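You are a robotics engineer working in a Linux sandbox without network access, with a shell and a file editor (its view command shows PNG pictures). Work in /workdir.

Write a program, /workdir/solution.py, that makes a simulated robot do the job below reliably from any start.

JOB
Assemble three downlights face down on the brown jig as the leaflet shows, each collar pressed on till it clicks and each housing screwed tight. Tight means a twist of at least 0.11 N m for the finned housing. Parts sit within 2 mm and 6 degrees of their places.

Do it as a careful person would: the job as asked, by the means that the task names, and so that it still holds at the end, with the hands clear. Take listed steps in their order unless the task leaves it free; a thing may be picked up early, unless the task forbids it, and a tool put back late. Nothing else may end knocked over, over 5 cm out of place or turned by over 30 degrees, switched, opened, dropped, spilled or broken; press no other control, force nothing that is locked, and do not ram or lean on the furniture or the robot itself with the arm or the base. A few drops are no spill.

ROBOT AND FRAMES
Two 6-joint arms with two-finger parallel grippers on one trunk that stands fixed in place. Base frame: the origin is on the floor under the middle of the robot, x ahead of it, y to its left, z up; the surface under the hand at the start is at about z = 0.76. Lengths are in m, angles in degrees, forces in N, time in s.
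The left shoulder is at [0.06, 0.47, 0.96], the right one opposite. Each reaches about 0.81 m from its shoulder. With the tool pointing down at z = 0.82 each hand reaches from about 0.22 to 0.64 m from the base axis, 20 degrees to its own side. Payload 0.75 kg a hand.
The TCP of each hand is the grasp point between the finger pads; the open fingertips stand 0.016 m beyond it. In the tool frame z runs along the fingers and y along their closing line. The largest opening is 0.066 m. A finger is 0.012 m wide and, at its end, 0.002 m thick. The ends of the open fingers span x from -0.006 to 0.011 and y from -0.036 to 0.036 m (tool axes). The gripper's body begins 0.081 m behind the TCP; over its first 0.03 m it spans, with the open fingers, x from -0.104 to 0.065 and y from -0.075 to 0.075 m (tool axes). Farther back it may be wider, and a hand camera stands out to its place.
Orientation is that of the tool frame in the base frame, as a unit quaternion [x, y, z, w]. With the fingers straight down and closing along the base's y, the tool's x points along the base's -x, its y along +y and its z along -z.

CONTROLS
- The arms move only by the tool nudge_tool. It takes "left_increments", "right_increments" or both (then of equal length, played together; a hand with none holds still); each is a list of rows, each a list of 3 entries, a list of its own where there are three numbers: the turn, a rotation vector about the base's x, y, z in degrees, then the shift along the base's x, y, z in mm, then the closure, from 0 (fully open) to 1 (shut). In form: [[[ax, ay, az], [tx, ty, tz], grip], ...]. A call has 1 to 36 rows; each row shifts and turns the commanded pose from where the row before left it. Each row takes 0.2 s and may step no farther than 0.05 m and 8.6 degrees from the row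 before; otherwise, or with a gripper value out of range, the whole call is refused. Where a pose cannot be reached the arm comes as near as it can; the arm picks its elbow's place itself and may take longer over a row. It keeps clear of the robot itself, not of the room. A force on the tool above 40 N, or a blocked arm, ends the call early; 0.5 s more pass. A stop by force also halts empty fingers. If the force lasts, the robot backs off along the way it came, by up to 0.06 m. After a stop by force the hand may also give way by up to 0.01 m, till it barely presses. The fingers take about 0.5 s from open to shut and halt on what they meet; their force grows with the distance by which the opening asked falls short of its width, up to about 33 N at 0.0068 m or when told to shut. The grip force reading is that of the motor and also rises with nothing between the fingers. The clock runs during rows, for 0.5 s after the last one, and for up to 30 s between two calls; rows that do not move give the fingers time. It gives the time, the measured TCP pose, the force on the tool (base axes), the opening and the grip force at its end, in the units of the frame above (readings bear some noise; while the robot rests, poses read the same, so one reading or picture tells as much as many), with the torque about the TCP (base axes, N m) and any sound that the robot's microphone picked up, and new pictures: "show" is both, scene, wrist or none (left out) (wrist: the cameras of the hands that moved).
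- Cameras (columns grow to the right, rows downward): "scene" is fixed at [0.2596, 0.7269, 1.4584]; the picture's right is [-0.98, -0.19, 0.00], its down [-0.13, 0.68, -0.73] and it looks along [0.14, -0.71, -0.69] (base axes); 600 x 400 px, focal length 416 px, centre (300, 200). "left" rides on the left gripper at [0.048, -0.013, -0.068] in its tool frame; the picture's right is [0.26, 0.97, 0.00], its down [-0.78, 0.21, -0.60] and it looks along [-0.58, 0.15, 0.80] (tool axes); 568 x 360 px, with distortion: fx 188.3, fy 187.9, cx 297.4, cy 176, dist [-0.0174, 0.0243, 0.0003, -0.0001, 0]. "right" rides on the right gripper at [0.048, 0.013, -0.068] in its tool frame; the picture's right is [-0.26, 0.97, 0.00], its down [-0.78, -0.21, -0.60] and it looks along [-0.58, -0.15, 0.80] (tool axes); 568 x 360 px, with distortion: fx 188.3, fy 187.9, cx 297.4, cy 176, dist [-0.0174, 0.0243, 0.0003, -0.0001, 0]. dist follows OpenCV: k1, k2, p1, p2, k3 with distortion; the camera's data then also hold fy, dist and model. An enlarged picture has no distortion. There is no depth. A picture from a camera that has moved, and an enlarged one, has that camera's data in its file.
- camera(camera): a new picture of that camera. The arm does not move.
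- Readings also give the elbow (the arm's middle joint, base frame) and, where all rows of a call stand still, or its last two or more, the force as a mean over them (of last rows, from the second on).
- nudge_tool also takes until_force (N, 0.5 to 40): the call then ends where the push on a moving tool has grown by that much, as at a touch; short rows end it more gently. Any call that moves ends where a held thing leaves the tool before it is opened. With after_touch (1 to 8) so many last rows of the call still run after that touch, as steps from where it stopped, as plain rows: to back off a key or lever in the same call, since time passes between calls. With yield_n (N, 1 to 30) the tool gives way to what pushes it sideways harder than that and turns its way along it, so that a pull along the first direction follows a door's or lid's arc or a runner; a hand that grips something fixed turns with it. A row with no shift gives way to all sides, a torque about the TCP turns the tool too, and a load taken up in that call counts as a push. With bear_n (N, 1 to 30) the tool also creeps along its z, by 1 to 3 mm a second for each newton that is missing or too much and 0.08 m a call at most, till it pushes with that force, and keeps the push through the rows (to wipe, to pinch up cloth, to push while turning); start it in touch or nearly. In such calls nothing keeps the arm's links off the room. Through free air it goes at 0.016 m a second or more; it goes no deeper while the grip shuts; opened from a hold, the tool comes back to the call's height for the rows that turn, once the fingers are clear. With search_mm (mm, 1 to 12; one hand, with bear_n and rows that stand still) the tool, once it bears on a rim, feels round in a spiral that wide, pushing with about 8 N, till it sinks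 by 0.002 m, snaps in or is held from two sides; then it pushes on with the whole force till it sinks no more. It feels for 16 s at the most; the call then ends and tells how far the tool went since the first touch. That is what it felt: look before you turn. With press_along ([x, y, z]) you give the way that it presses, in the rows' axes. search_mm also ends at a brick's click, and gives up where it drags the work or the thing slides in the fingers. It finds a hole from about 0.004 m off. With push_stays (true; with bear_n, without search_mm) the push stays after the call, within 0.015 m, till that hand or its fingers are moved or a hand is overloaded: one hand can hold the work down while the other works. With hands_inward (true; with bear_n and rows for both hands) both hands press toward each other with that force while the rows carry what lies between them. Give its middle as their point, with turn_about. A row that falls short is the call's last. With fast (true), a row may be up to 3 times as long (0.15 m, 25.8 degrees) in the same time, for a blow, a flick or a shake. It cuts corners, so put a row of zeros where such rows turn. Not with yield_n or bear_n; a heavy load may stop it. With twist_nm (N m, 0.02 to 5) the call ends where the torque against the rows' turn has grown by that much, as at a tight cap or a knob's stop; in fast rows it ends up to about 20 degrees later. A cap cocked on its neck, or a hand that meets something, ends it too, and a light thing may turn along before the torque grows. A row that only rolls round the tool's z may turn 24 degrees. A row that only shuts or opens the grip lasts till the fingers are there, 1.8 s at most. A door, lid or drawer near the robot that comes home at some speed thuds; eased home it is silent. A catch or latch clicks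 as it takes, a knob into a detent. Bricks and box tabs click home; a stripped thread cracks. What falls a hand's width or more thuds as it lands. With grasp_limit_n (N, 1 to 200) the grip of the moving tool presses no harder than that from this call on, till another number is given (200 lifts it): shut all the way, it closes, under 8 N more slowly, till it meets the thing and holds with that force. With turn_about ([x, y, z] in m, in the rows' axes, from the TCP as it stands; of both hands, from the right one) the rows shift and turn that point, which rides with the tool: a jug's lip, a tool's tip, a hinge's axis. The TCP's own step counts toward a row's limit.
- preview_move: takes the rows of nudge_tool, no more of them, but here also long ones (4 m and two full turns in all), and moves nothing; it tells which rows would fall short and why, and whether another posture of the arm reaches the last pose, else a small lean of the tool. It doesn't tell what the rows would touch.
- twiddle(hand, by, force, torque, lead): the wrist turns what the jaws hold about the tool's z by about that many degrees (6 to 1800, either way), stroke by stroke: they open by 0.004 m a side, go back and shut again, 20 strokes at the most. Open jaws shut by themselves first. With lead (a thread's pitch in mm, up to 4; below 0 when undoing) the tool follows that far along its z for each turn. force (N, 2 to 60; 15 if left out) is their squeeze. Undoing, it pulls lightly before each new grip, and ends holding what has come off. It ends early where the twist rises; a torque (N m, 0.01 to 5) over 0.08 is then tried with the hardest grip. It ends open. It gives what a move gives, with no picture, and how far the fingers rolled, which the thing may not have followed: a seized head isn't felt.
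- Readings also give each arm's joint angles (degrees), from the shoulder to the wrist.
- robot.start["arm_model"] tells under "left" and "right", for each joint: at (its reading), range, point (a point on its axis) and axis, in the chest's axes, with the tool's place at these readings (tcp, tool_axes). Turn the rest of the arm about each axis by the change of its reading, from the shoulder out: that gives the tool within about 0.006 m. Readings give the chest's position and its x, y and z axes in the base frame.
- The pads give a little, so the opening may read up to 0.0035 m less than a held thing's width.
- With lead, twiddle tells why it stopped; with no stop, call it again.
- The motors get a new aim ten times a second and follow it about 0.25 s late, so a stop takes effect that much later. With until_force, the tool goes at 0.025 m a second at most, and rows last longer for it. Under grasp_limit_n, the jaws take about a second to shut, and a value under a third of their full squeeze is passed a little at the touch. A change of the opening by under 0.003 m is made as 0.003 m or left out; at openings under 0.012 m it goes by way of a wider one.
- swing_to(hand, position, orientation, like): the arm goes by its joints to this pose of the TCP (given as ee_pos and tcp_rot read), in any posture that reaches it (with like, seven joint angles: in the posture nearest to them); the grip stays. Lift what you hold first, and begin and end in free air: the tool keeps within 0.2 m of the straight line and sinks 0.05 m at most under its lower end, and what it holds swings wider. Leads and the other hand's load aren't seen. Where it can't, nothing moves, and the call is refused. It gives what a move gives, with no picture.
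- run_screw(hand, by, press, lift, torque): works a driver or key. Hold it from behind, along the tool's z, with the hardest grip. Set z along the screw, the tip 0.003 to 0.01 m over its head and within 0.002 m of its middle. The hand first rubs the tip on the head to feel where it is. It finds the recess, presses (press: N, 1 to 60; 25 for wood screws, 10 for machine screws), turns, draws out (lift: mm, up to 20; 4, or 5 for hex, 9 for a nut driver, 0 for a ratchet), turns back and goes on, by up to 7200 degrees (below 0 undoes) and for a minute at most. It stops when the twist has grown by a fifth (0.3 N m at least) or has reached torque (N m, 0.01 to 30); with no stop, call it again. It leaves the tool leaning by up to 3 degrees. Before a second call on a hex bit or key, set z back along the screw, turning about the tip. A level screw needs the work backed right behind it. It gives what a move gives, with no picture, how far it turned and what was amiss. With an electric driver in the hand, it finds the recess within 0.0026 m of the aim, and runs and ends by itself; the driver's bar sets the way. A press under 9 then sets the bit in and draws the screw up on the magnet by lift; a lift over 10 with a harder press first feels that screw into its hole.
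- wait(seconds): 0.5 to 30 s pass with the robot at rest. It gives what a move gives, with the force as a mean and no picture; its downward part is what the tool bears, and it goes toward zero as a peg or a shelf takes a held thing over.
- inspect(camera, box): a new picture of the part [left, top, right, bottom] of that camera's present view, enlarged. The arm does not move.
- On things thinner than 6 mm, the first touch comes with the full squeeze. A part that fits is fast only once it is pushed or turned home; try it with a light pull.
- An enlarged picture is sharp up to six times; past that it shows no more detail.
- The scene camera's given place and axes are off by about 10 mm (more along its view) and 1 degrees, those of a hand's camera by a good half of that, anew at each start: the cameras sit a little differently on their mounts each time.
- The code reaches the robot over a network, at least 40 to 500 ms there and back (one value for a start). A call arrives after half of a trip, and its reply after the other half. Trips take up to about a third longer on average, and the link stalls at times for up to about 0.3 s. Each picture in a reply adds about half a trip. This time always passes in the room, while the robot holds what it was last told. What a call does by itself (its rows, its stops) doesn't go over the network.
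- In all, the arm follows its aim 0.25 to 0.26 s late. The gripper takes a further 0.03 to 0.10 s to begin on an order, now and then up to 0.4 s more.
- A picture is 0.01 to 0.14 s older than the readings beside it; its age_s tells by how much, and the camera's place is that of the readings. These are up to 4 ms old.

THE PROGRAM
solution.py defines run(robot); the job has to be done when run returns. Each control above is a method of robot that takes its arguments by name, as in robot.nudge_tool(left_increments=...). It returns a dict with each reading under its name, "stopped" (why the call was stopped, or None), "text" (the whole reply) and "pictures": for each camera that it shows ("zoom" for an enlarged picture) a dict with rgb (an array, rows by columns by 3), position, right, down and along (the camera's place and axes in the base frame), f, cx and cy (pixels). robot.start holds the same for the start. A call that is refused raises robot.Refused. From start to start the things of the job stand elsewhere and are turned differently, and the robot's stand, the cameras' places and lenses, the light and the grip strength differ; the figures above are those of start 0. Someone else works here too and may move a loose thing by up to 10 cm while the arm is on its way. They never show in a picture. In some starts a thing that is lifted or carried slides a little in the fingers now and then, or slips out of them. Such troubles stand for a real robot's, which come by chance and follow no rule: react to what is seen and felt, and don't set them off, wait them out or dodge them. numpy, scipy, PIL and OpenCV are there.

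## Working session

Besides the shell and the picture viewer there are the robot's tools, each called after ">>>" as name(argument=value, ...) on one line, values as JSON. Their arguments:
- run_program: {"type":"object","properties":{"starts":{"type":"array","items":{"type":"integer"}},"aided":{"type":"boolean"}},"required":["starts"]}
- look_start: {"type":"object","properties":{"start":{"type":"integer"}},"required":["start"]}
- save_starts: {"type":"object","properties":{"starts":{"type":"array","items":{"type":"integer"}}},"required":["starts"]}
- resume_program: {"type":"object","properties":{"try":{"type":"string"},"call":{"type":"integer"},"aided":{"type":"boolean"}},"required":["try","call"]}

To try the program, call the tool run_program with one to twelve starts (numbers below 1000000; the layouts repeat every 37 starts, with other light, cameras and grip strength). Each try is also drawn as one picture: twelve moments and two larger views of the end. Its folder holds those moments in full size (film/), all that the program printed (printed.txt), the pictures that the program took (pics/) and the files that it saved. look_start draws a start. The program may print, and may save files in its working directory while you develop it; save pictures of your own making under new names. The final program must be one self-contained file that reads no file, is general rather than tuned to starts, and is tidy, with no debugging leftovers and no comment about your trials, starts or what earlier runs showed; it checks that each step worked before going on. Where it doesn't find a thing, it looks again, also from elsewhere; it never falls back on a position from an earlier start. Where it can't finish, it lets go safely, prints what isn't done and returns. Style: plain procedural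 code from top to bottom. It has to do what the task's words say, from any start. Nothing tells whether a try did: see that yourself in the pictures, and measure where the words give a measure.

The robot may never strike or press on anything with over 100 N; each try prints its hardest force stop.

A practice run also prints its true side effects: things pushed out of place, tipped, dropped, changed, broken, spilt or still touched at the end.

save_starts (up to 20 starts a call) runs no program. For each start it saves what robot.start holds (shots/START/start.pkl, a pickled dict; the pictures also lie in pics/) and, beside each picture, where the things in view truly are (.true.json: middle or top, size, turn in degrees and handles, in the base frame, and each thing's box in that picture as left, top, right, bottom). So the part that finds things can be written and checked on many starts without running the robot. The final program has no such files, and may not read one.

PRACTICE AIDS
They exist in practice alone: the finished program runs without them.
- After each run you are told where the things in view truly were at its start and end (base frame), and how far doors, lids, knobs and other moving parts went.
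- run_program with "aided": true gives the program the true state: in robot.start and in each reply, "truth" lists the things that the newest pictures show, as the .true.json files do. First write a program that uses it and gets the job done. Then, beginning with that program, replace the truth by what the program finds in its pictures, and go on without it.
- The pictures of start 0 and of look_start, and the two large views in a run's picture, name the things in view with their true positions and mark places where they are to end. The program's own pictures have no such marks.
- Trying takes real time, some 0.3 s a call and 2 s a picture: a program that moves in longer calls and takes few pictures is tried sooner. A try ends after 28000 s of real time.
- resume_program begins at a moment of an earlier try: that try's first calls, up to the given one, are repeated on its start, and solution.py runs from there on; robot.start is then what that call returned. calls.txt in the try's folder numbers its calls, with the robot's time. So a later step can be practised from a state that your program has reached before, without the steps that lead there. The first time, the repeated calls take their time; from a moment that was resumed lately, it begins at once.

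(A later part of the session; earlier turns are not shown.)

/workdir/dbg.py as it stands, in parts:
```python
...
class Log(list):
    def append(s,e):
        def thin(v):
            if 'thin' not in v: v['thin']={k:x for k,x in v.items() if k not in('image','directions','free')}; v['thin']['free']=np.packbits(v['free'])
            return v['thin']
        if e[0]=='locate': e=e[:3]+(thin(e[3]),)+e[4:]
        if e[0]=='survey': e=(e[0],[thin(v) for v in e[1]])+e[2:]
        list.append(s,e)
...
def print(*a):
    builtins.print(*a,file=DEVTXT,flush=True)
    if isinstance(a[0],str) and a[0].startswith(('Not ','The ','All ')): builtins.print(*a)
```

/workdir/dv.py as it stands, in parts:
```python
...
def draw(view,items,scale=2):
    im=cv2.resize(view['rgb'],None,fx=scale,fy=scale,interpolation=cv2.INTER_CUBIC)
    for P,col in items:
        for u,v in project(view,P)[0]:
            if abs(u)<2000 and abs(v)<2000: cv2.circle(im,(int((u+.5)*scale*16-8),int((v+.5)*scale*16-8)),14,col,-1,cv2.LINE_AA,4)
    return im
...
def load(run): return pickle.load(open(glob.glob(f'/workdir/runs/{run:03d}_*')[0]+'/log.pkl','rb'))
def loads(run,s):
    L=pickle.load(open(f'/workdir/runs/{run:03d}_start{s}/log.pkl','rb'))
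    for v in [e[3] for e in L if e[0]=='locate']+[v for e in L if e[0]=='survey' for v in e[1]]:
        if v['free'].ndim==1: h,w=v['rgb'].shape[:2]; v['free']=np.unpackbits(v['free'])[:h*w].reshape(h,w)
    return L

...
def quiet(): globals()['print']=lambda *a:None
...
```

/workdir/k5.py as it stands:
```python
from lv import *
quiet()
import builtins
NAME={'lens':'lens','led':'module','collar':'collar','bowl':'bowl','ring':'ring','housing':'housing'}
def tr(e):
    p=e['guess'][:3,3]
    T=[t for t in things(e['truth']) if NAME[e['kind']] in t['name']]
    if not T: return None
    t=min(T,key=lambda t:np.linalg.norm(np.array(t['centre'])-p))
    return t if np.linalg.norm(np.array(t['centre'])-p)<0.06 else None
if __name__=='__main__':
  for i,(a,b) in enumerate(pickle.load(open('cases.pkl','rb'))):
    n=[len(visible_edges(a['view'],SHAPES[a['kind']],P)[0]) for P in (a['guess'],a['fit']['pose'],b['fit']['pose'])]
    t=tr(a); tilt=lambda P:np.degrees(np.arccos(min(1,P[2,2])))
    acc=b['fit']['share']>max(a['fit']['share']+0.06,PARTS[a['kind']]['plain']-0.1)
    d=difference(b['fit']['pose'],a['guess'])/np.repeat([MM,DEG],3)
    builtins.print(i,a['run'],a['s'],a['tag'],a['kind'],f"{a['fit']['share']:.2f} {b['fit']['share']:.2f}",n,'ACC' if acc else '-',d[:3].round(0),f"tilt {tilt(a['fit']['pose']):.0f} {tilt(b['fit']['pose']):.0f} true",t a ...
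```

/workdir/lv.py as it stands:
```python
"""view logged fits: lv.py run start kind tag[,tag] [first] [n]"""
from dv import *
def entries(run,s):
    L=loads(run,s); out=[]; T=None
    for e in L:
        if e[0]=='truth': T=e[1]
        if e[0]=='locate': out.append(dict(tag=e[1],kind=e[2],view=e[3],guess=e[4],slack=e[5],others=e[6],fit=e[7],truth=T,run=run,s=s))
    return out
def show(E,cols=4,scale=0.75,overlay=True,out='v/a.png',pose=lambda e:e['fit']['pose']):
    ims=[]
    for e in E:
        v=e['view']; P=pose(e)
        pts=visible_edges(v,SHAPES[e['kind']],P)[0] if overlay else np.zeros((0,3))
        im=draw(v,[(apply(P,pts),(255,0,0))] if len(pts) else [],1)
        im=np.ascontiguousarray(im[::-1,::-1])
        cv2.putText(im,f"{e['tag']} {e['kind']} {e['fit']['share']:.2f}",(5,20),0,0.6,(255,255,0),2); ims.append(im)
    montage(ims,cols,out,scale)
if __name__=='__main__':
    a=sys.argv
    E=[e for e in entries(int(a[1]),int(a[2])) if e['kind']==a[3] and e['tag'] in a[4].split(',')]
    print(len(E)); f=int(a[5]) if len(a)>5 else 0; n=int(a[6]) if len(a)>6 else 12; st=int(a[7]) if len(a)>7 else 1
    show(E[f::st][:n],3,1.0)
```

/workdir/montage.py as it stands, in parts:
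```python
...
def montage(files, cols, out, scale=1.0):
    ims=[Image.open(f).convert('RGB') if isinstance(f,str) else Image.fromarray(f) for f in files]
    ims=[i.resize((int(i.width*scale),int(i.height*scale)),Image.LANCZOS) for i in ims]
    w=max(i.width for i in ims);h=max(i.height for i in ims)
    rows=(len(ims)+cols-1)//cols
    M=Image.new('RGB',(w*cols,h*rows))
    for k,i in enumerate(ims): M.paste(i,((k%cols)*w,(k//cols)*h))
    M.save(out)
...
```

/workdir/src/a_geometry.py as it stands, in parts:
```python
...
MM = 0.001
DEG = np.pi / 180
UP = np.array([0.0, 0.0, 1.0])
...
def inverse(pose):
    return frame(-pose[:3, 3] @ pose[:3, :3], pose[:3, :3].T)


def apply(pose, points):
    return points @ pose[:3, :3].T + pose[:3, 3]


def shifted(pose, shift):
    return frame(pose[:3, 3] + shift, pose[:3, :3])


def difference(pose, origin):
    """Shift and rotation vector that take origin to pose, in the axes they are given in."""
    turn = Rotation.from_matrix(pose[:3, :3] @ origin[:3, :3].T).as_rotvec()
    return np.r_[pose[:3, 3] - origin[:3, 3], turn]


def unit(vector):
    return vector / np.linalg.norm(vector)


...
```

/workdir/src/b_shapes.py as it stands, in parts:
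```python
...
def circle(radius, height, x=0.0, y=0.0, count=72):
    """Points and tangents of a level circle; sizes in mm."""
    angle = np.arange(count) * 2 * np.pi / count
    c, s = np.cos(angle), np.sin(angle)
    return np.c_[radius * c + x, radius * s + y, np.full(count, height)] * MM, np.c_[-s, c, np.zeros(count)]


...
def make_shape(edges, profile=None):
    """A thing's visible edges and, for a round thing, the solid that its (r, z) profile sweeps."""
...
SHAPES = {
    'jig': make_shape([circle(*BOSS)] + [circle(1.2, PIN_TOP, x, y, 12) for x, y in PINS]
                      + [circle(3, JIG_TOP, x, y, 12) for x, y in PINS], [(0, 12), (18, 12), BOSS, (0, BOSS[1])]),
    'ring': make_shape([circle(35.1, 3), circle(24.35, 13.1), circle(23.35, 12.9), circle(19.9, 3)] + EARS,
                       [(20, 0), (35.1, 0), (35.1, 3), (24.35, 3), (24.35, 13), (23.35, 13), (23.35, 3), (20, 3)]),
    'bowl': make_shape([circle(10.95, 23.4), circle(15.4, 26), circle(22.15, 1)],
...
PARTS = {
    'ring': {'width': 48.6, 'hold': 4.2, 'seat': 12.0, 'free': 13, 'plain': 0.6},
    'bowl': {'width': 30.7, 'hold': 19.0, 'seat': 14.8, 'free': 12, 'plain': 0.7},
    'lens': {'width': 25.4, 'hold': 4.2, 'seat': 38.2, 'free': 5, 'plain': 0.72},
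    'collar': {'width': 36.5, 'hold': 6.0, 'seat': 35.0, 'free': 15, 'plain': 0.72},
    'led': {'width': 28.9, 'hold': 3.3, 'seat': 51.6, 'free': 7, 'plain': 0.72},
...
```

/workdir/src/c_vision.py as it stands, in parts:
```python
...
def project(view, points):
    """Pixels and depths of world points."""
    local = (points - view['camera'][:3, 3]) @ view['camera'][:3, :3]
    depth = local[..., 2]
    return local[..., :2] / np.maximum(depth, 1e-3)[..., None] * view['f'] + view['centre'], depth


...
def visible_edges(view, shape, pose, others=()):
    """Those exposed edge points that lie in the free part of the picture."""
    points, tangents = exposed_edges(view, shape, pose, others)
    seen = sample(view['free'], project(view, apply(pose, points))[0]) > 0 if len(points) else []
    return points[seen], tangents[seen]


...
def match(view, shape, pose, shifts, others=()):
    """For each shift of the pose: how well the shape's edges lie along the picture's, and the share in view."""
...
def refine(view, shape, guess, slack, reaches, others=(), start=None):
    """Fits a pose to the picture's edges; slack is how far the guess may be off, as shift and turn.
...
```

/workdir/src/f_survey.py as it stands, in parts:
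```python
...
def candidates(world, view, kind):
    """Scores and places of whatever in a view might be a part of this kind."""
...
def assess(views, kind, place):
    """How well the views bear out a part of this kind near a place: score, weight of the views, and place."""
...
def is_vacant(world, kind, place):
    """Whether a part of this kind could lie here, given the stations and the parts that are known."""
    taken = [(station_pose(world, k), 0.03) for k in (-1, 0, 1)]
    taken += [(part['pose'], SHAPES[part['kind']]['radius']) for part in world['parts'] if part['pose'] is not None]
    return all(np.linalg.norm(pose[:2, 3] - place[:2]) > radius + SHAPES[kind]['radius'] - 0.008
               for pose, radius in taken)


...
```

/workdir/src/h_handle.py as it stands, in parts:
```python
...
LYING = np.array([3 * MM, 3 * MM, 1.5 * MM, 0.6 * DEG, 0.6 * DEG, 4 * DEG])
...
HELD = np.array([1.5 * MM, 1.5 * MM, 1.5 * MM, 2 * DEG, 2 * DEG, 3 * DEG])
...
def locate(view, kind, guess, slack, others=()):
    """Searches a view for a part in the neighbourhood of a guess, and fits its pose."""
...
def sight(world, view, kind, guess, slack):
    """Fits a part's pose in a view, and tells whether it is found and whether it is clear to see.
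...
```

```bash
cd /workdir && awk '/^lens .* right .*32\.\]/{f=1} f' runs/043_start55/dev.txt | sed 's/rin([^)]*) //' | cut -c1-130 | head -62; cat > k3.py <<'EOF'
from lv import *
quiet()
import builtins
E=[e for e in entries(43,55) if e['kind']=='lens']
idx=[i for i,e in enumerate(E) if e['tag']=='fetch' and e['slack'][0]!=0.005]
S=E[idx[5]:]
out=[]
for e in S:
    if out and out[-1]['view'] is e['view']: 
        out[-1]=e if e['fit']['share']>max(out[-1]['fit']['share']+0.12,0.66) else out[-1]
    else: out.append(e)
show(out[:9],3,1.0)
EOF
python3 k3.py
```

```text
lens [ 0.62 -0.08  0.76] right 11.9 [50. 10. 32.] None t=634.5 call=376 cpu=93
     fetch  lens 0.91 [ 1.11  0.1   0.03  0.03 -0.09 -0.  ]
     fetch  lens 0.89 [ 0.06  0.11  0.31  0.01 -0.04 -0.  ]
   width 0.0253 [-0.47 -0.39 -0.83  0.15 -0.13 -0.22]
     held  lens 0.81 [-1.19 -0.54 -0.03  0.06 -0.66 -0.  ]
     base  ring 0.82 [0.1  0.23 0.19 0.05 0.03 0.52]
     held  lens 0.64 [-0.16 -0.1  -0.19 -0.32  0.14  0.  ]
     held LOOSE lens 0.71 [ 0.35 -0.03 -0.79 -0.02  0.96  0.02]
     base  ring 0.78 [-0.06  0.03  0.03  0.06 -0.01  0.51]
   aim [-0.23  0.58 10.46]
     held  lens 0.67 [-0.96  0.3   0.73  1.6   0.82  0.02]
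     held LOOSE lens 0.52 [ 0.33 -0.19  0.23  1.05 -0.19  0.04]
     base  ring 0.76 [ 0.03 -0.21 -0.01  0.04 -0.05  0.63]
   down [-1.48  0.72  1.6 ] off 2.0 bow(521,-75,15-41,t0) len(521,-75,38-49,t1)
     held  lens 0.64 [ 0.93 -0.35 -0.12  0.    0.22 -0.  ]
     held LOOSE lens 0.63 [-5.74 -1.38  3.03 -2.59  3.29 -0.11]
     base  ring 0.77 [ 0.46  0.06 -0.09  0.05 -0.03  0.26]
   slid [-0.    1.43  2.29] off 2.3 bow(522,-74,15-42,t2) len(523,-74,39-50,t1)
     held  lens 0.62 [ 1.04 -0.39 -0.17 -0.49  1.56  0.  ]
     held LOOSE lens 0.65 [-3.73 -1.73  1.9  -1.72  3.32 -0.08]
   POOR view lens 0.62
     base  ring 0.77 [ 0.61  0.09  0.06  0.07 -0.01  0.23]
   slid [0.55 1.7  1.79] off 2.0 bow(522,-74,15-43,t2) len(523,-73,38-50,t2)
     held  lens 0.7 [-0.15 -0.2   0.41 -0.17  0.2   0.01]
     held LOOSE lens 0.68 [ 1.84 -0.82 -0.77 -1.6   0.17 -0.04]
     base  ring 0.81 [ 0.27 -0.12  0.23  0.05  0.01  0.12]
   aim [ 0.    1.99 12.32]
     held  lens 0.69 [ 0.39 -0.19 -0.28 -0.23 -0.08 -0.01]
     held LOOSE lens 0.7 [ 0.91 -1.19 -0.55 -2.56 -0.2  -0.04]
     base  ring 0.8 [ 0.19 -0.14 -0.12  0.05 -0.02  0.27]
   down [2.66 0.99 4.02] off 4.2 bow(522,-75,15-42,t2) len(525,-74,41-52,t1)
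     held  lens 0.68 [ 0.22 -0.02  0.28  0.06  0.08  0.  ]
     held LOOSE lens 0.69 [ 2.77 -0.73 -1.07 -1.33 -0.27  0.01]
     base  ring 0.79 [ 0.18 -0.13  0.19  0.07 -0.03  0.31]
   aim [ 3.37  2.79 10.7 ]
     held  lens 0.67 [ 0.66 -0.04  0.12  0.01  0.06  0.  ]
     held LOOSE lens 0.67 [ 1.07 -0.02 -0.08  0.1  -0.13  0.02]
     base  ring 0.79 [ 0.33  0.16  0.2   0.03 -0.04  0.26]
   down [1.46 0.65 4.01] off 4.2 bow(521,-75,15-42,t1) len(524,-75,41-52,t1)
     held  lens 0.7 [ 0.32 -0.22  0.19 -0.   -0.14 -0.  ]
     held LOOSE lens 0.7 [ 1.19 -0.44 -0.26 -0.41 -0.27  0.14]
     base  ring 0.79 [ 0.11 -0.    0.26  0.08 -0.04  0.26]
   aim [ 2.38  1.05 10.9 ]
     held  lens 0.67 [ 0.67 -0.04 -0.01 -0.03 -0.15 -0.  ]
     held LOOSE lens 0.77 [ 2.69 -0.77 -0.95 -1.89 -1.13 -0.07]
     base  ring 0.81 [ 0.06  0.28 -0.01  0.01 -0.04  0.37]
   down [ 0.59 -1.49  3.93] off 4.1 bow(521,-75,15-41,t1) len(523,-77,40-52,t2)
     held  lens 0.69 [ 0.49  0.15  0.27  0.02 -0.03  0.  ]
     held LOOSE lens 0.7 [ 2.3  -0.45 -0.29 -1.12 -1.62  0.  ]
     base  ring 0.79 [ 0.16  0.35  0.25  0.06 -0.07  0.31]
   aim [ 2.2  -1.72 11.06]
     held  lens 0.69 [ 0.62 -0.2  -0.23  0.05 -0.04 -0.  ]
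     held LOOSE lens 0.66 [ 1.34 -0.28 -0.52  0.16 -0.46 -0.01]
     base  ring 0.79 [ 0.19  0.01 -0.05  0.06 -0.06  0.44]
   down [0.43 1.21 4.12] off 4.3 bow(520,-75,15-41,t0) len(523,-74,41-52,t1)
   aim REP False
     held  lens 0.73 [ 1.35 -0.39  0.03 -0.59 -1.29 -0.01]
     base  ring 0.78 [0.22 0.2  0.39 0.01 0.02 0.34]
     held  lens 0.67 [ 0.45  0.16  0.1   0.07  0.18 -0.  ]
     held LOOSE lens 0.78 [ 2.19 -0.3  -0.97 -0.97  0.14 -0.04]
     base  ring 0.8 [ 0.04  0.18  0.23  0.06 -0.04  0.21]
   aim [ 0.68  0.82 10.12]
```

View /workdir/v/a.png

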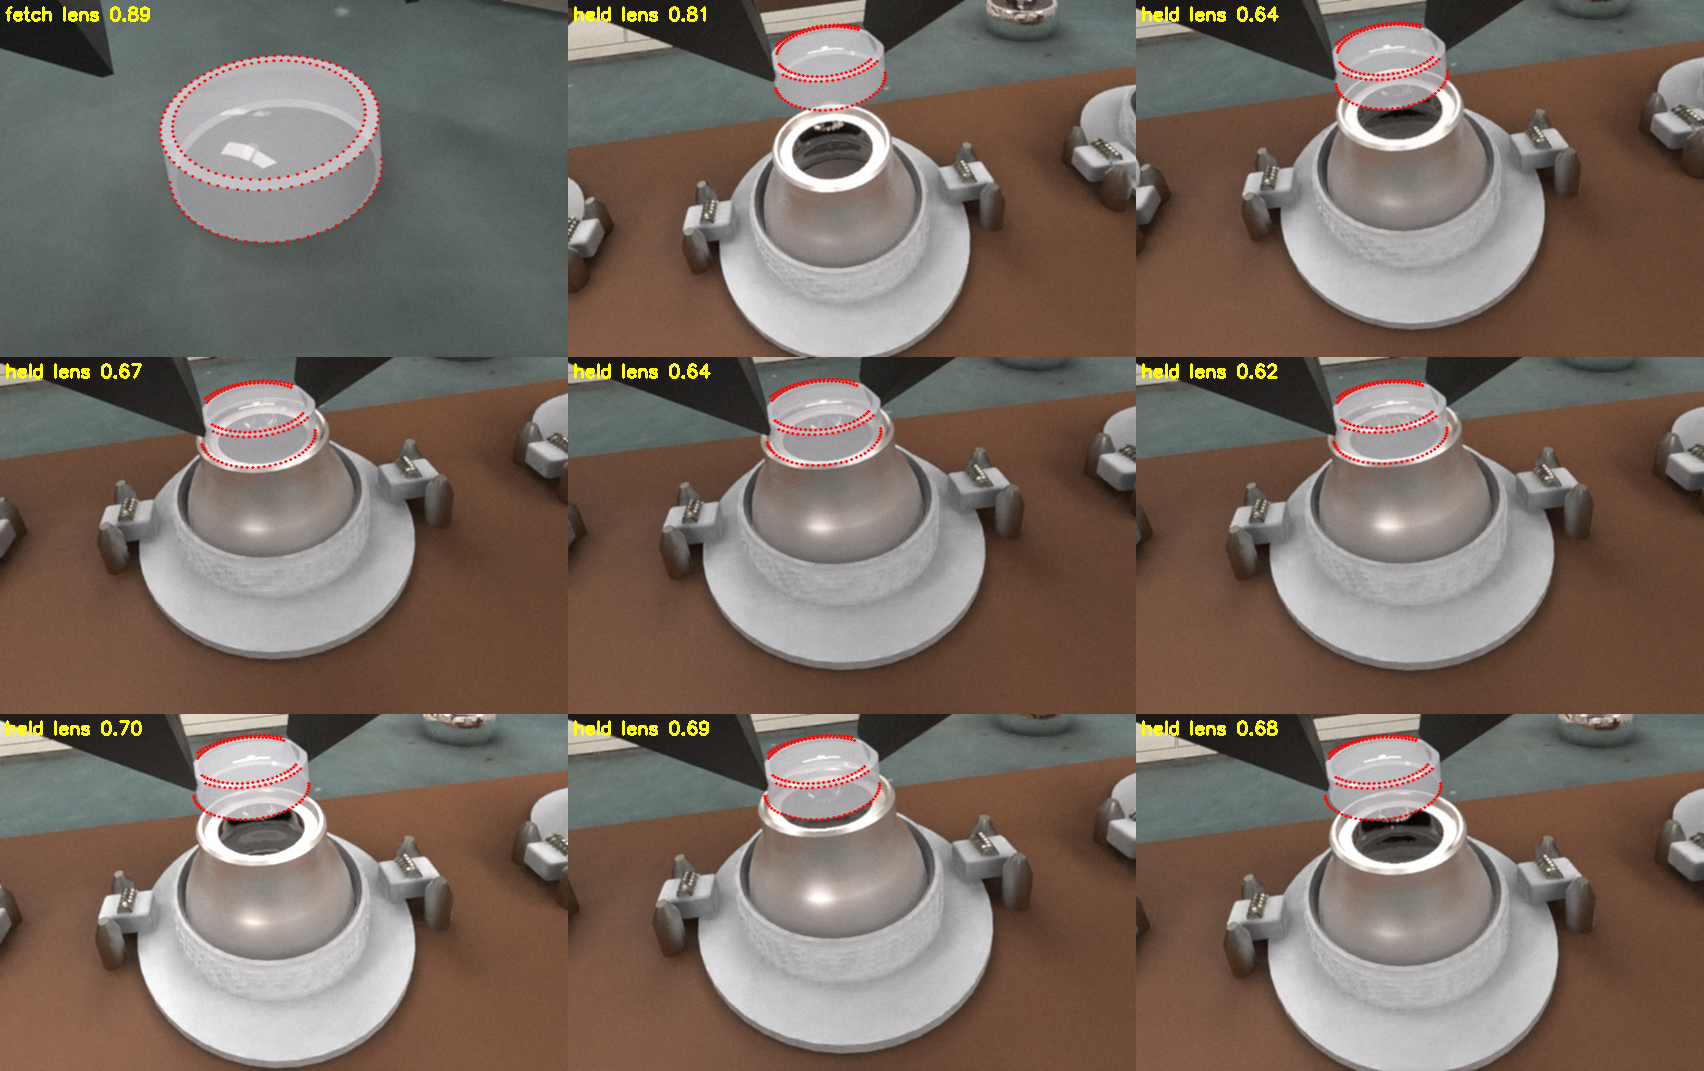

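```bash
cd /workdir && cat > k11.py <<'EOF'
from k5 import *
seqs=[]
for d in sorted(glob.glob('runs/039_*')+glob.glob('runs/04[1-3]_*')):
    run,s=int(d[5:8]),int(d.split('start')[1])
    E=[e for e in entries(run,s) if e['slack'][0]!=0.005]
    cur=None
    for a,b in zip(E,E[1:]):
        if a['tag']=='fetch': cur=None
        if a['tag']=='held' and b['tag']=='base' and b['view'] is a['view'] and a['kind']!='ring':
            if cur is None: cur=[]; seqs.append(cur)
            t=tr(a); r=tr(b)
            if len(cur)<14 and (a['kind'] in('lens','led') or len(seqs)%3==0):
                a=dict(a); a['base']=b['fit']['pose']; a['t']=t; a['r']=r; a['truth']=None; cur.append(a)
seqs=[q for q in seqs if q]
pickle.dump(seqs,open('seqs.pkl','wb')); builtins.print(len(seqs),sum(map(len,seqs)))
EOF
python3 k11.py; cat > k12.py <<'EOF'
from k5 import *
import collections
seqs=pickle.load(open('seqs.pkl','rb'))
def err(e,P):
    t,r=e['t'],e['r']
    if not t or not r: return None
    mid=apply(P,SHAPES[e['kind']]['top']/2*UP)
    d=(mid-e['base'][:3,3])[:2]-(np.array(t['centre'])-r['centre'])[:2]
    u=unit((P-e['view']['camera'])[:2,3])
    return np.array([d@u,u[0]*d[1]-u[1]*d[0]])/MM
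def variant(q,sh,anchor):
    h0=inverse(q[0]['view']['tool'])@q[0]['guess']; h=h0; out=[]
    for e in q:
        v=e['view']; k=e['kind']
        if sh is None: out.append(v['tool']@h0); continue
        s=np.hypot(sh*MM,PARTS[k]['hold']*MM*2*DEG)
        slack=np.array([s,s,1.5*MM,2*DEG,2*DEG,3*DEG])
        f=refine(v,SHAPES[k],v['tool']@(h0 if anchor else h),slack,(4,2.5,1.5),start=v['tool']@h if np.linalg.norm(difference(e['fit']['pose'],e['guess'])[:3])<0.002 and e is not q[0] else e['fit']['pose'])
        h=inverse(v['tool'])@f['pose']; out.append(f['pose'])
    return out
R=collections.defaultdict(list)
for q in seqs:
    if q[0]['run']==39 and q[0]['s']==40 and q[0]['kind']=='lens': continue
    for e in q: fat(e['view'])
    lean=np.degrees(np.arccos(-q[0]['view']['tool'][2,2]))
    V={'now':[e['fit']['pose'] for e in q],'grip':variant(q,None,0),'a1.5':variant(q,1.5,1),'a.3':variant(q,.3,1),'a.15':variant(q,.15,1),'r.15':variant(q,.15,0)}
    for n,Ps in V.items():
        for e,P in zip(q,Ps):
            x=err(e,P)
            if x is not None: R[(q[0]['kind'],lean>12,n)].append(x)
    for e in q: e['view'].pop('image'); e['view'].pop('directions')
for k in sorted(R,key=lambda k:k[:2]):
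    a=np.array(R[k]); builtins.print(k,len(a),'mean',a.mean(0).round(2),'rms',np.sqrt((a**2).mean(0)).round(2),'max',np.abs(a).max(0).round(1))
EOF
python3 k12.py
```

```text
181 636
('bowl', np.False_, 'now') 51 mean [ 0.09 -0.05] rms [0.46 0.36] max [1.  0.9]
('bowl', np.False_, 'grip') 51 mean [0.2  0.11] rms [0.78 0.52] max [1.7 1.4]
('bowl', np.False_, 'a1.5') 51 mean [ 0.1  -0.05] rms [0.48 0.36] max [1.2 0.9]
('bowl', np.False_, 'a.3') 51 mean [ 0.13 -0.05] rms [0.54 0.36] max [1.2 0.9]
('bowl', np.False_, 'a.15') 51 mean [ 0.14 -0.05] rms [0.55 0.36] max [1.2 0.9]
('bowl', np.False_, 'r.15') 51 mean [ 0.08 -0.06] rms [0.48 0.36] max [1.1 0.9]
('bowl', np.True_, 'now') 15 mean [ 0.24 -0.07] rms [0.46 0.46] max [0.9 1. ]
('bowl', np.True_, 'grip') 15 mean [ 0.55 -0.08] rms [0.84 0.63] max [1.7 1.6]
('bowl', np.True_, 'a1.5') 15 mean [ 0.27 -0.07] rms [0.5  0.46] max [0.9 1. ]
('bowl', np.True_, 'a.3') 15 mean [ 0.32 -0.07] rms [0.57 0.46] max [1.2 1. ]
('bowl', np.True_, 'a.15') 15 mean [ 0.33 -0.07] rms [0.58 0.46] max [1.2 1. ]
('bowl', np.True_, 'r.15') 15 mean [ 0.26 -0.07] rms [0.49 0.47] max [0.9 1. ]
('collar', np.False_, 'now') 42 mean [0.06 0.06] rms [0.43 0.38] max [1.  0.9]
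('collar', np.False_, 'grip') 42 mean [0.02 0.12] rms [0.54 0.5 ] max [1.5 1.1]
('collar', np.False_, 'a1.5') 42 mean [0.07 0.06] rms [0.42 0.38] max [0.9 0.9]
('collar', np.False_, 'a.3') 42 mean [0.05 0.05] rms [0.42 0.37] max [1.2 0.9]
('collar', np.False_, 'a.15') 42 mean [0.04 0.05] rms [0.43 0.37] max [1.2 0.9]
('collar', np.False_, 'r.15') 42 mean [0.04 0.06] rms [0.42 0.37] max [1.1 0.9]
('collar', np.True_, 'now') 11 mean [-0.13  0.  ] rms [0.68 0.37] max [1.1 0.6]
('collar', np.True_, 'grip') 11 mean [-0.01  0.33] rms [1.04 0.53] max [1.7 0.8]
('collar', np.True_, 'a1.5') 11 mean [-0.1  0. ] rms [0.66 0.37] max [1.1 0.6]
('collar', np.True_, 'a.3') 11 mean [-0.01  0.06] rms [0.74 0.37] max [1.3 0.5]
('collar', np.True_, 'a.15') 11 mean [0.02 0.11] rms [0.78 0.38] max [1.4 0.6]
('collar', np.True_, 'r.15') 11 mean [-0.01  0.03] rms [0.72 0.36] max [1.1 0.6]
('housing', np.False_, 'now') 30 mean [-0.47 -0.1 ] rms [0.72 0.39] max [2.8 1. ]
('housing', np.False_, 'grip') 30 mean [-0.26  0.  ] rms [0.5  0.36] max [1.1 0.8]
('housing', np.False_, 'a1.5') 30 mean [-0.57 -0.11] rms [0.86 0.4 ] max [3. 1.]
('housing', np.False_, 'a.3') 30 mean [-0.56 -0.1 ] rms [0.84 0.39] max [2.7 1. ]
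('housing', np.False_, 'a.15') 30 mean [-0.56 -0.1 ] rms [0.84 0.39] max [2.7 1. ]
('housing', np.False_, 'r.15') 30 mean [-0.51 -0.11] rms [0.77 0.39] max [2.7 1. ]
('housing', np.True_, 'now') 18 mean [-0.53 -0.11] rms [0.71 0.45] max [1.4 1.3]
('housing', np.True_, 'grip') 18 mean [-0.52  0.09] rms [0.76 0.46] max [1.6 1. ]
('housing', np.True_, 'a1.5') 18 mean [-0.53 -0.11] rms [0.71 0.45] max [1.4 1.3]
('housing', np.True_, 'a.3') 18 mean [-0.54 -0.11] rms [0.71 0.45] max [1.4 1.3]
('housing', np.True_, 'a.15') 18 mean [-0.53 -0.11] rms [0.71 0.45] max [1.4 1.3]
('housing', np.True_, 'r.15') 18 mean [-0.53 -0.11] rms [0.71 0.45] max [1.4 1.3]
('led', np.False_, 'now') 117 mean [-0.02 -0.11] rms [0.42 0.44] max [1.  1.3]
('led', np.False_, 'grip') 117 mean [-0.04 -0.07] rms [0.59 0.52] max [2.  1.3]
('led', np.False_, 'a1.5') 117 mean [-0.01 -0.11] rms [0.42 0.44] max [1.  1.3]
('led', np.False_, 'a.3') 117 mean [-0.01 -0.11] rms [0.46 0.44] max [1.4 1.3]
('led', np.False_, 'a.15') 117 mean [-0.02 -0.11] rms [0.51 0.44] max [1.7 1.2]
('led', np.False_, 'r.15') 117 mean [-0.03 -0.11] rms [0.48 0.44] max [1.6 1.2]
('led', np.True_, 'now') 45 mean [ 0.04 -0.08] rms [0.42 0.4 ] max [1.  0.9]
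('led', np.True_, 'grip') 45 mean [0.05 0.09] rms [0.64 0.47] max [1.8 1. ]
('led', np.True_, 'a1.5') 45 mean [ 0.06 -0.08] rms [0.42 0.4 ] max [1.  0.9]
('led', np.True_, 'a.3') 45 mean [ 0.05 -0.05] rms [0.52 0.4 ] max [1.3 0.9]
('led', np.True_, 'a.15') 45 mean [ 0.05 -0.01] rms [0.59 0.4 ] max [1.6 0.9]
('led', np.True_, 'r.15') 45 mean [ 0.05 -0.04] rms [0.56 0.4 ] max [1.6 0.9]
('lens', np.False_, 'now') 133 mean [0.1  0.09] rms [0.45 0.42] max [1.1 1. ]
('lens', np.False_, 'grip') 133 mean [0.08 0.16] rms [0.91 0.57] max [4.6 1.7]
('lens', np.False_, 'a1.5') 133 mean [0.11 0.09] rms [0.46 0.42] max [1.1 1. ]
('lens', np.False_, 'a.3') 133 mean [0.06 0.11] rms [0.76 0.43] max [4.3 1.1]
('lens', np.False_, 'a.15') 133 mean [0.07 0.11] rms [0.82 0.45] max [4.4 1.3]
('lens', np.False_, 'r.15') 133 mean [0.07 0.11] rms [0.77 0.43] max [4.1 1. ]
('lens', np.True_, 'now') 149 mean [-0.1 -0. ] rms [0.79 0.42] max [3.4 1.1]
('lens', np.True_, 'grip') 149 mean [ 0.25 -0.01] rms [0.92 0.52] max [2.6 1.7]
('lens', np.True_, 'a1.5') 149 mean [0.22 0.01] rms [0.62 0.49] max [2.9 1.6]
('lens', np.True_, 'a.3') 149 mean [0.27 0.03] rms [0.84 0.4 ] max [2.5 1.2]
('lens', np.True_, 'a.15') 149 mean [0.25 0.05] rms [0.87 0.44] max [2.5 1.5]
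('lens', np.True_, 'r.15') 149 mean [0.26 0.03] rms [0.81 0.41] max [2.6 1.1]
```

```bash
cd /workdir && cat > k13.py <<'EOF'
from k5 import *
exec(open('k12.py').read().split('def variant')[0].split("from k5 import *")[1])
rows=[]
for i,q in enumerate(seqs):
    if q[0]['kind']!='lens': continue
    lean=np.degrees(np.arccos(-q[0]['view']['tool'][2,2]))
    x=[err(e,e['fit']['pose']) for e in q]
    if lean>10: builtins.print(i,q[0]['run'],q[0]['s'],round(lean),' '.join(f"{v[0]:.1f}" if v is not None else '-' for v in x))
def crop(e,overlay):
    v=e['view']; P=e['fit']['pose']
    c=project(v,apply(P,np.array([[0,0,0.004]])))[0][0]
    pts=apply(P,visible_edges(v,SHAPES['lens'],P)[0])
    im=draw(v,[(pts,(255,0,0))] if overlay else [],4)
    im=np.pad(im,((400,400),(400,400),(0,0)))
    x,y=(c*4+400).astype(int)
    return np.ascontiguousarray(im[y-220:y+220,x-300:x+300][::-1,::-1])
S=[q for q in seqs if q[0]['kind']=='lens' and q[0]['run']==43 and q[0]['s']==55 and len(q)>10]
E=[S[1][0],S[1][6],S[1][9]]
montage([crop(e,o) for o in (0,1) for e in E],3,'v/a.png',1.0)
EOF
python3 k13.py
```

```text
12 39 39 27 0.3 0.1 0.4 0.5 -0.2
21 39 40 32 0.2 0.6 -0.3 1.1 2.8 4.9 5.9
22 39 40 23 0.6 0.4 0.0
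31 39 41 21 -0.3 0.2 0.1
39 39 42 15 0.4 -0.2 0.4
40 39 42 15 -0.1 0.0 -0.3
48 39 43 15 0.5 0.7 0.3
49 39 43 15 0.3 -0.1 -0.4
94 41 49 15 0.6 0.3 -0.1
112 42 52 15 0.7 -0.6 0.2 0.4 0.0 -0.6 0.1 -0.4 0.2 0.3 0.4
121 42 54 21 0.1 0.7 -0.2 -0.2 0.3
129 42 55 15 0.3 0.6 0.5
130 42 55 33 0.4 -0.1 0.2
148 42 77 32 0.4 -0.2 0.2 0.9 0.7 0.0 0.6 0.2 0.1 0.1 0.3
149 42 77 21 -0.2 0.3 0.5
157 42 80 15 -0.3 -0.4 -0.7
158 42 80 15 -0.5 0.3 -0.1
167 43 52 15 0.0 -0.1 0.1 0.1 0.2 -0.5 -0.2 -0.2 -0.5 -0.0 -0.5 -0.1 0.1 0.3
171 43 54 21 -0.2 -0.5 -0.1 -0.5 0.3 -0.1 0.0 0.2 -0.2 -0.5 0.0 -0.2 -0.2 -0.4
174 43 55 15 0.5 0.4 0.2 0.6 -0.1 0.6 0.6 0.9 0.4 1.1 0.8 0.6 0.5 0.0
175 43 55 32 -1.0 -1.2 -2.4 -2.0 -1.4 -2.2 -1.4 -3.2 -1.6 -2.0 -2.5 -3.4 -2.6 -2.7
176 43 55 15 0.1 0.2 -0.2 0.2 0.7 -0.2 0.4 0.2 0.5 -0.0 0.4 0.0 -0.4 0.4
180 43 77 32 -0.2 -0.2 0.5 -0.0 0.1 0.5 0.5 0.2 1.1 -0.3 0.7 -0.4 -1.1 -0.7
```

View /workdir/v/a.png

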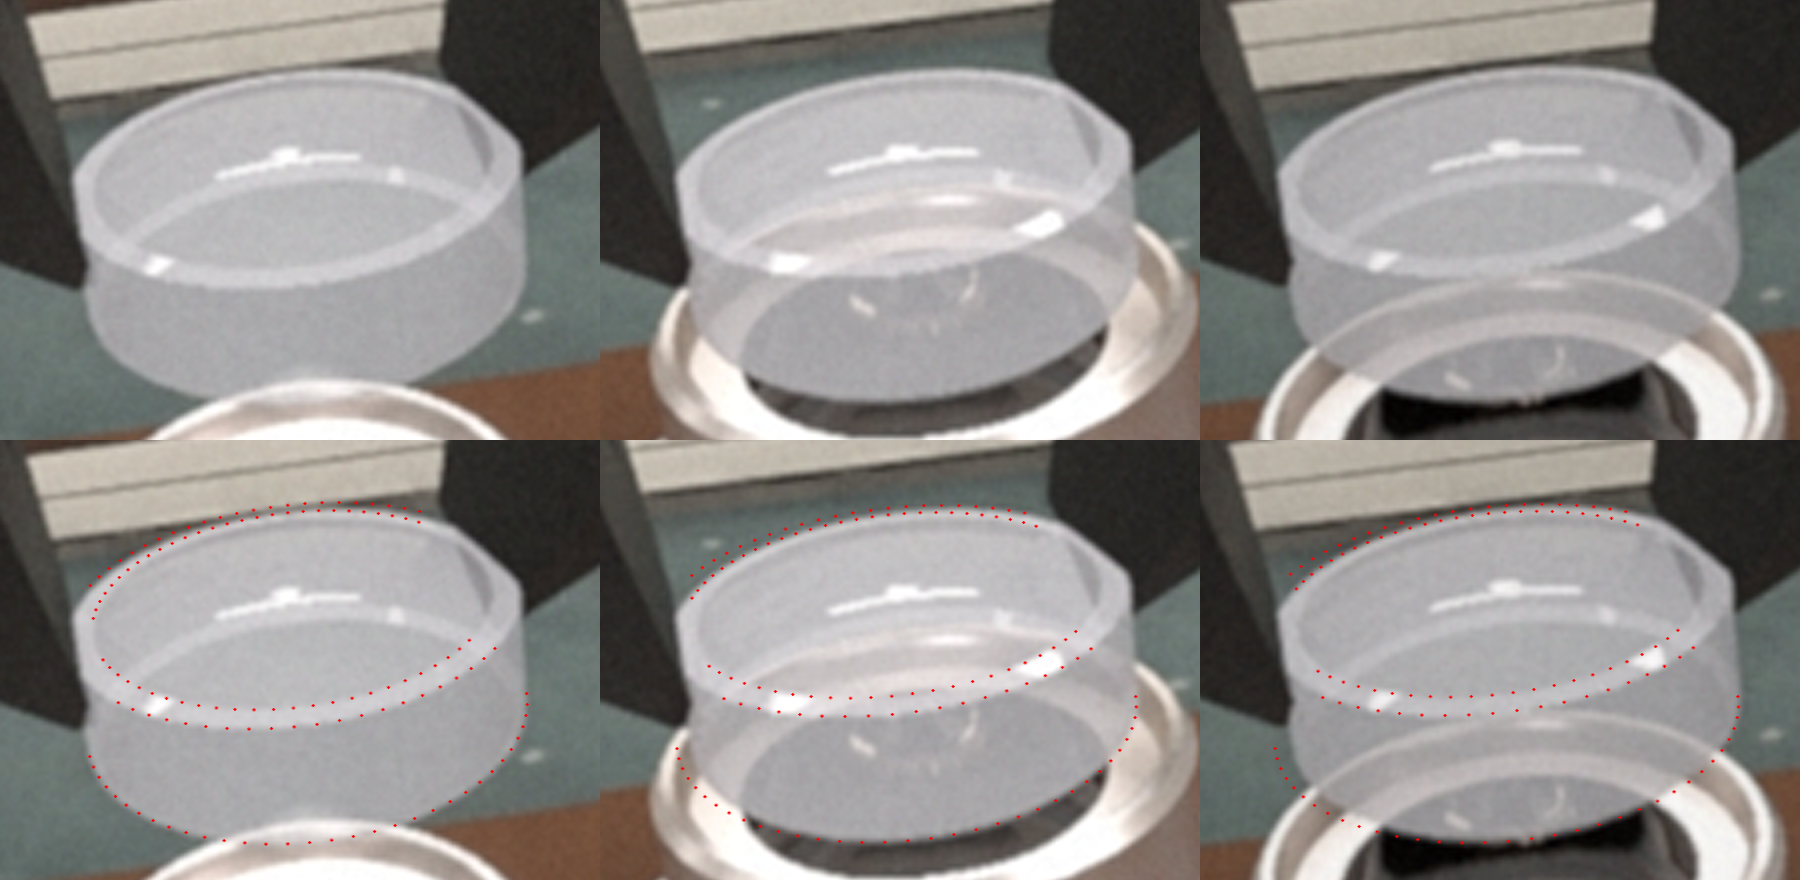

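```bash
cd /workdir && cp old/src_042/h_handle.py src/h_handle.py && cat > k14.py <<'EOF'
from k5 import *
import collections,dv
exec(open('k12.py').read().split('def variant')[0].split("from k5 import *")[1])
G=locate.__globals__; orig=G['visible_edges']
MODE=[None]
def vis(view,shape,pose,others=()):
    p,t=orig(view,shape,pose,others)
    if shape is SHAPES['lens'] and MODE[0] is not None and len(p):
        eye=unit(apply(inverse(pose),view['camera'][:3,3])[:2]); r=np.hypot(p[:,0],p[:,1])
        keep=(r>0.013)|(p[:,:2]@eye/r>MODE[0]); return p[keep],t[keep]
    return p,t
G['visible_edges']=vis
R=collections.defaultdict(list)
for i,q in enumerate(seqs):
    if q[0]['kind']!='lens' or i==21: continue
    for e in q: fat(e['view'])
    lean=np.degrees(np.arccos(-q[0]['view']['tool'][2,2]))
    for mode in (None,-0.5,0,2):
        MODE[0]=mode; h=inverse(q[0]['view']['tool'])@q[0]['guess']
        for e in q:
            v=e['view']; f=sight({'poor views':[]},v,'lens',v['tool']@h,HELD)
            if f['found']: h=inverse(v['tool'])@f['pose']
            x=err(e,v['tool']@h)
            if x is not None: R[(0 if lean<12 else 1 if lean<25 else 2,str(mode))].append(np.r_[x,f['share'],np.degrees(np.arccos((v['tool']@h)[2,2]))-e['t']['tilt']])
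    for e in q: e['view'].pop('image'); e['view'].pop('directions')
for k in sorted(R,key=lambda k:k[0]):
    a=np.array(R[k]); builtins.print(k,len(a),'mean',a.mean(0).round(2),'rms',np.sqrt((a**2).mean(0)).round(2)[[0,1,3]],'max',np.abs(a).max(0).round(1)[[0,1,3]],'share',np.percentile(a[:,2],[0,10,50]).round(2))
EOF
time python3 k14.py
```

```text
(0, 'None') 139 mean [0.13 0.08 0.82 0.11] rms [0.47 0.42 0.37] max [1.3 1.  0.9] share [0.7  0.77 0.83]
(0, '-0.5') 139 mean [0.12 0.08 0.83 0.1 ] rms [0.47 0.41 0.37] max [1.3 1.  0.9] share [0.72 0.77 0.83]
(0, '0') 139 mean [0.12 0.08 0.83 0.1 ] rms [0.47 0.41 0.37] max [1.3 1.  0.9] share [0.73 0.78 0.83]
(0, '2') 139 mean [0.12 0.08 0.89 0.1 ] rms [0.47 0.41 0.39] max [1.3 1.  1. ] share [0.77 0.82 0.9 ]
(1, 'None') 105 mean [0.11 0.04 0.83 0.2 ] rms [0.4  0.41 0.3 ] max [1.2 1.1 0.7] share [0.73 0.78 0.83]
(1, '-0.5') 105 mean [0.11 0.03 0.84 0.19] rms [0.4  0.4  0.38] max [1.2 1.1 2.1] share [0.73 0.79 0.84]
(1, '0') 105 mean [0.1  0.04 0.84 0.2 ] rms [0.4  0.41 0.32] max [1.2 1.1 0.8] share [0.73 0.8  0.85]
(1, '2') 105 mean [0.11 0.04 0.91 0.23] rms [0.4  0.41 0.35] max [1.2 1.1 0.9] share [0.74 0.84 0.92]
(2, 'None') 47 mean [-0.11 -0.22  0.74  0.07] rms [0.58 0.48 0.56] max [1.2 1.  1.7] share [0.64 0.67 0.74]
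(2, '-0.5') 47 mean [-0.04 -0.27  0.8   0.06] rms [0.5  0.46 0.4 ] max [1.3 0.9 0.8] share [0.68 0.74 0.8 ]
(2, '0') 47 mean [-0.08 -0.27  0.81  0.06] rms [0.51 0.46 0.39] max [1.3 0.9 0.8] share [0.68 0.75 0.81]
(2, '2') 47 mean [-0.06 -0.27  0.86  0.07] rms [0.49 0.46 0.41] max [1.3 0.9 0.8] share [0.7  0.78 0.87]
real	2m18.861s
user	2m9.881s
sys	0m9.342s
```

```bash
cd /workdir && cat > k15.py <<'EOF'
from k5 import *
G=locate.__globals__
OLD=SHAPES['lens']; NEW=make_shape([circle(13.57, 8), circle(13.56, 0.66)],[(0, 0), (13.55, 0), (13.55, 8), (0, 8)])
import re
for d in sorted(glob.glob('runs/039_*')+glob.glob('runs/04[12]_*'))[int(sys.argv[1])::2]:
    run,s=int(d[5:8]),int(d.split('start')[1])
    L=loads(run,s); sv=[e for e in L if e[0]=='survey'][0]; views=[fat(v) for v in sv[1]]; del L
    known=[(m[1],np.array(m[2].split(),float)) for m in (re.match(r'found (\w+) \S+ \[(.*)\]',l) for l in open(d+'/dev.txt')) if m][:18]
    world={'jig':sv[2],'parts':[]}
    out=[]
    for shape in (OLD,NEW):
        SHAPES['lens']=shape; places=[]
        for _,p in sorted((one for v in views for one in candidates(world,v,'lens')),key=lambda c:-c[0]):
            if all(np.linalg.norm(p-o)>0.005 for o in places) and all(np.linalg.norm((p-k)[:2])>SHAPES[n]['radius']+0.008 for n,k in known if n!='lens') and is_vacant(world,'lens',p): places.append(p)
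        A=[assess(views,'lens',p) for p in places]
        tp=[max([a[0] for a in A if np.linalg.norm((a[2]-k)[:2])<0.01]+[0]) for n,k in known if n=='lens']
        fp=max([a[0] for a in A if all(np.linalg.norm((a[2]-k)[:2])>0.02 for n,k in known if n=='lens')]+[0])
        out.append(f"{np.sort(tp).round(2)} false {fp:.2f}")
    builtins.print(run,s,' | '.join(out),flush=True)
EOF
(python3 k15.py 0 > k15a.txt &  python3 k15.py 1 > k15b.txt; wait); cat k15a.txt k15b.txt
```

```text
39 37 [0.88 0.9  0.9 ] false 0.47 | [0.97 0.97 0.97] false 0.52
39 40 [0.85 0.88 0.9 ] false 0.48 | [0.96 0.96 0.96] false 0.53
39 42 [0.89 0.89 0.89] false 0.53 | [0.96 0.96 0.97] false 0.54
41 45 [0.86 0.87 0.89] false 0.57 | [0.96 0.97 0.98] false 0.59
41 47 [0.88 0.89 0.89] false 0.58 | [0.96 0.96 0.97] false 0.59
41 49 [0.9  0.9  0.91] false 0.46 | [0.96 0.97 0.97] false 0.47
42 52 [0.87 0.9  0.91] false 0.48 | [0.95 0.97 0.97] false 0.49
42 55 [0.86 0.88 0.9 ] false 0.48 | [0.95 0.96 0.97] false 0.53
42 77 [0.84 0.89 0.89] false 0.45 | [0.96 0.96 0.97] false 0.49
39 39 [0.87 0.89 0.91] false 0.50 | [0.95 0.96 0.97] false 0.53
39 41 [0.88 0.89 0.89] false 0.51 | [0.96 0.96 0.96] false 0.52
39 43 [0.89 0.89 0.89] false 0.49 | [0.96 0.97 0.97] false 0.54
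41 46 [0.88 0.88 0.91] false 0.45 | [0.96 0.97 0.97] false 0.46
41 48 [0.84 0.87 0.91] false 0.47 | [0.95 0.96 0.96] false 0.48
41 51 [0.85 0.88 0.89] false 0.51 | [0.96 0.97 0.97] false 0.54
42 54 [0.88 0.88 0.92] false 0.47 | [0.95 0.96 0.96] false 0.48
42 56 [0.9  0.9  0.91] false 0.36 | [0.97 0.97 0.98] false 0.42
42 80 [0.87 0.89 0.89] false 0.53 | [0.96 0.96 0.96] false 0.54
```

```bash
cd /workdir && cat > k16.py <<'EOF'
from k5 import *
import collections
OLD=SHAPES['lens']; NEW=make_shape([circle(13.57, 8), circle(13.56, 0.66)],[(0, 0), (13.55, 0), (13.55, 8), (0, 8)])
R=collections.defaultdict(list)
for d in sorted(glob.glob('runs/03[78]_start16')+glob.glob('runs/039_*')+glob.glob('runs/04[12]_*'))[int(sys.argv[1])::2]:
    run,s=int(d[5:8]),int(d.split('start')[1])
    for e in entries(run,s):
        if e['slack'][0]==0.005: continue
        if e['kind']=='lens' and e['tag'] in('after','fetch'): g=e['guess']; key=e['tag']
        elif e['kind']=='bowl' and e['tag']=='after': g=shifted(e['fit']['pose'],[0,0,0.0234]); key='empty'
        else: continue
        v=fat(dict(e['view'])); row=[]
        for shape in (OLD,NEW):
            SHAPES['lens']=shape; f=locate(v,'lens',g,HELD if key!='fetch' else LYING); dd=(f['pose']-g)[:3,3]/MM
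            row+=[f['share'],np.linalg.norm(dd[:2]),dd[2]]
        R[key].append(row)
pickle.dump(dict(R),open(f'k16_{sys.argv[1]}.pkl','wb'))
EOF
(python3 k16.py 0 & python3 k16.py 1; wait); python3 - <<'EOF'
import pickle,numpy as np
np.set_printoptions(precision=2,suppress=True,linewidth=200)
A=[pickle.load(open(f'/workdir/k16_{i}.pkl','rb')) for i in (0,1)]
for k in A[0]:
    a=np.array(A[0][k]+A[1][k]); print(k,len(a)); print(np.percentile(a,[0,3,10,50,90,100],axis=0))
    if k!='fetch': print(a[np.argsort(a[:,3]*(1 if k=='after' else -1))[:9]])
EOF
```

```text
empty 60
[[ 0.41  0.34 -2.16  0.49  0.3  -2.36]
 [ 0.45  0.56 -1.98  0.5   0.62 -2.12]
 [ 0.46  0.85 -1.83  0.53  1.21 -1.93]
 [ 0.52  1.62 -0.83  0.63  1.92 -0.96]
 [ 0.57  2.68  0.53  0.77  2.22 -0.06]
 [ 0.61  3.5   0.9   0.81  3.35  1.06]]
[[ 0.61  2.17  0.02  0.81  2.18 -0.2 ]
 [ 0.54  2.14  0.55  0.81  1.97 -0.96]
 [ 0.53  2.16  0.07  0.8   2.   -0.45]
 [ 0.57  2.06 -0.81  0.78  2.   -0.88]
 [ 0.57  2.68 -0.92  0.77  2.42  1.06]
 [ 0.52  2.05 -0.12  0.77  1.97 -0.82]
 [ 0.54  1.91 -0.84  0.77  2.02 -0.74]
 [ 0.61  1.25  0.87  0.76  2.21  0.33]
 [ 0.59  3.5   0.09  0.74  2.09 -0.21]]
fetch 135
[[ 0.01  0.01 -1.51  0.02  0.02 -1.48]
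 [ 0.62  0.05 -1.15  0.72  0.04 -1.17]
 [ 0.88  0.09 -0.56  0.96  0.09 -0.6 ]
 [ 0.91  0.38  0.07  0.98  0.38  0.06]
 [ 0.93  1.06  0.39  0.99  1.05  0.38]
 [ 0.94  5.42  1.62  0.99  5.66  1.15]]
after 65
[[ 0.27  0.11 -0.34  0.39  0.08 -0.55]
 [ 0.33  0.17 -0.28  0.46  0.15 -0.42]
 [ 0.62  0.32 -0.23  0.68  0.27 -0.28]
 [ 0.76  0.64  0.    0.81  0.63  0.  ]
 [ 0.85  1.07  0.21  0.89  1.06  0.22]
 [ 0.87  2.04  0.42  0.94  2.04  0.46]]
[[ 0.3   0.74  0.06  0.39  0.08 -0.06]
 [ 0.27  0.66  0.42  0.43  0.63  0.46]
 [ 0.33  1.51 -0.05  0.47  1.88 -0.55]
 [ 0.38  2.04 -0.03  0.5   2.04  0.06]
 [ 0.48  0.81 -0.18  0.59  0.76  0.  ]
 [ 0.61  0.9  -0.34  0.66  0.9  -0.3 ]
 [ 0.64  0.15 -0.12  0.66  0.15  0.12]
 [ 0.67  0.31 -0.26  0.71  0.33 -0.27]
 [ 0.68  0.62 -0.17  0.72  0.64 -0.2 ]]
```

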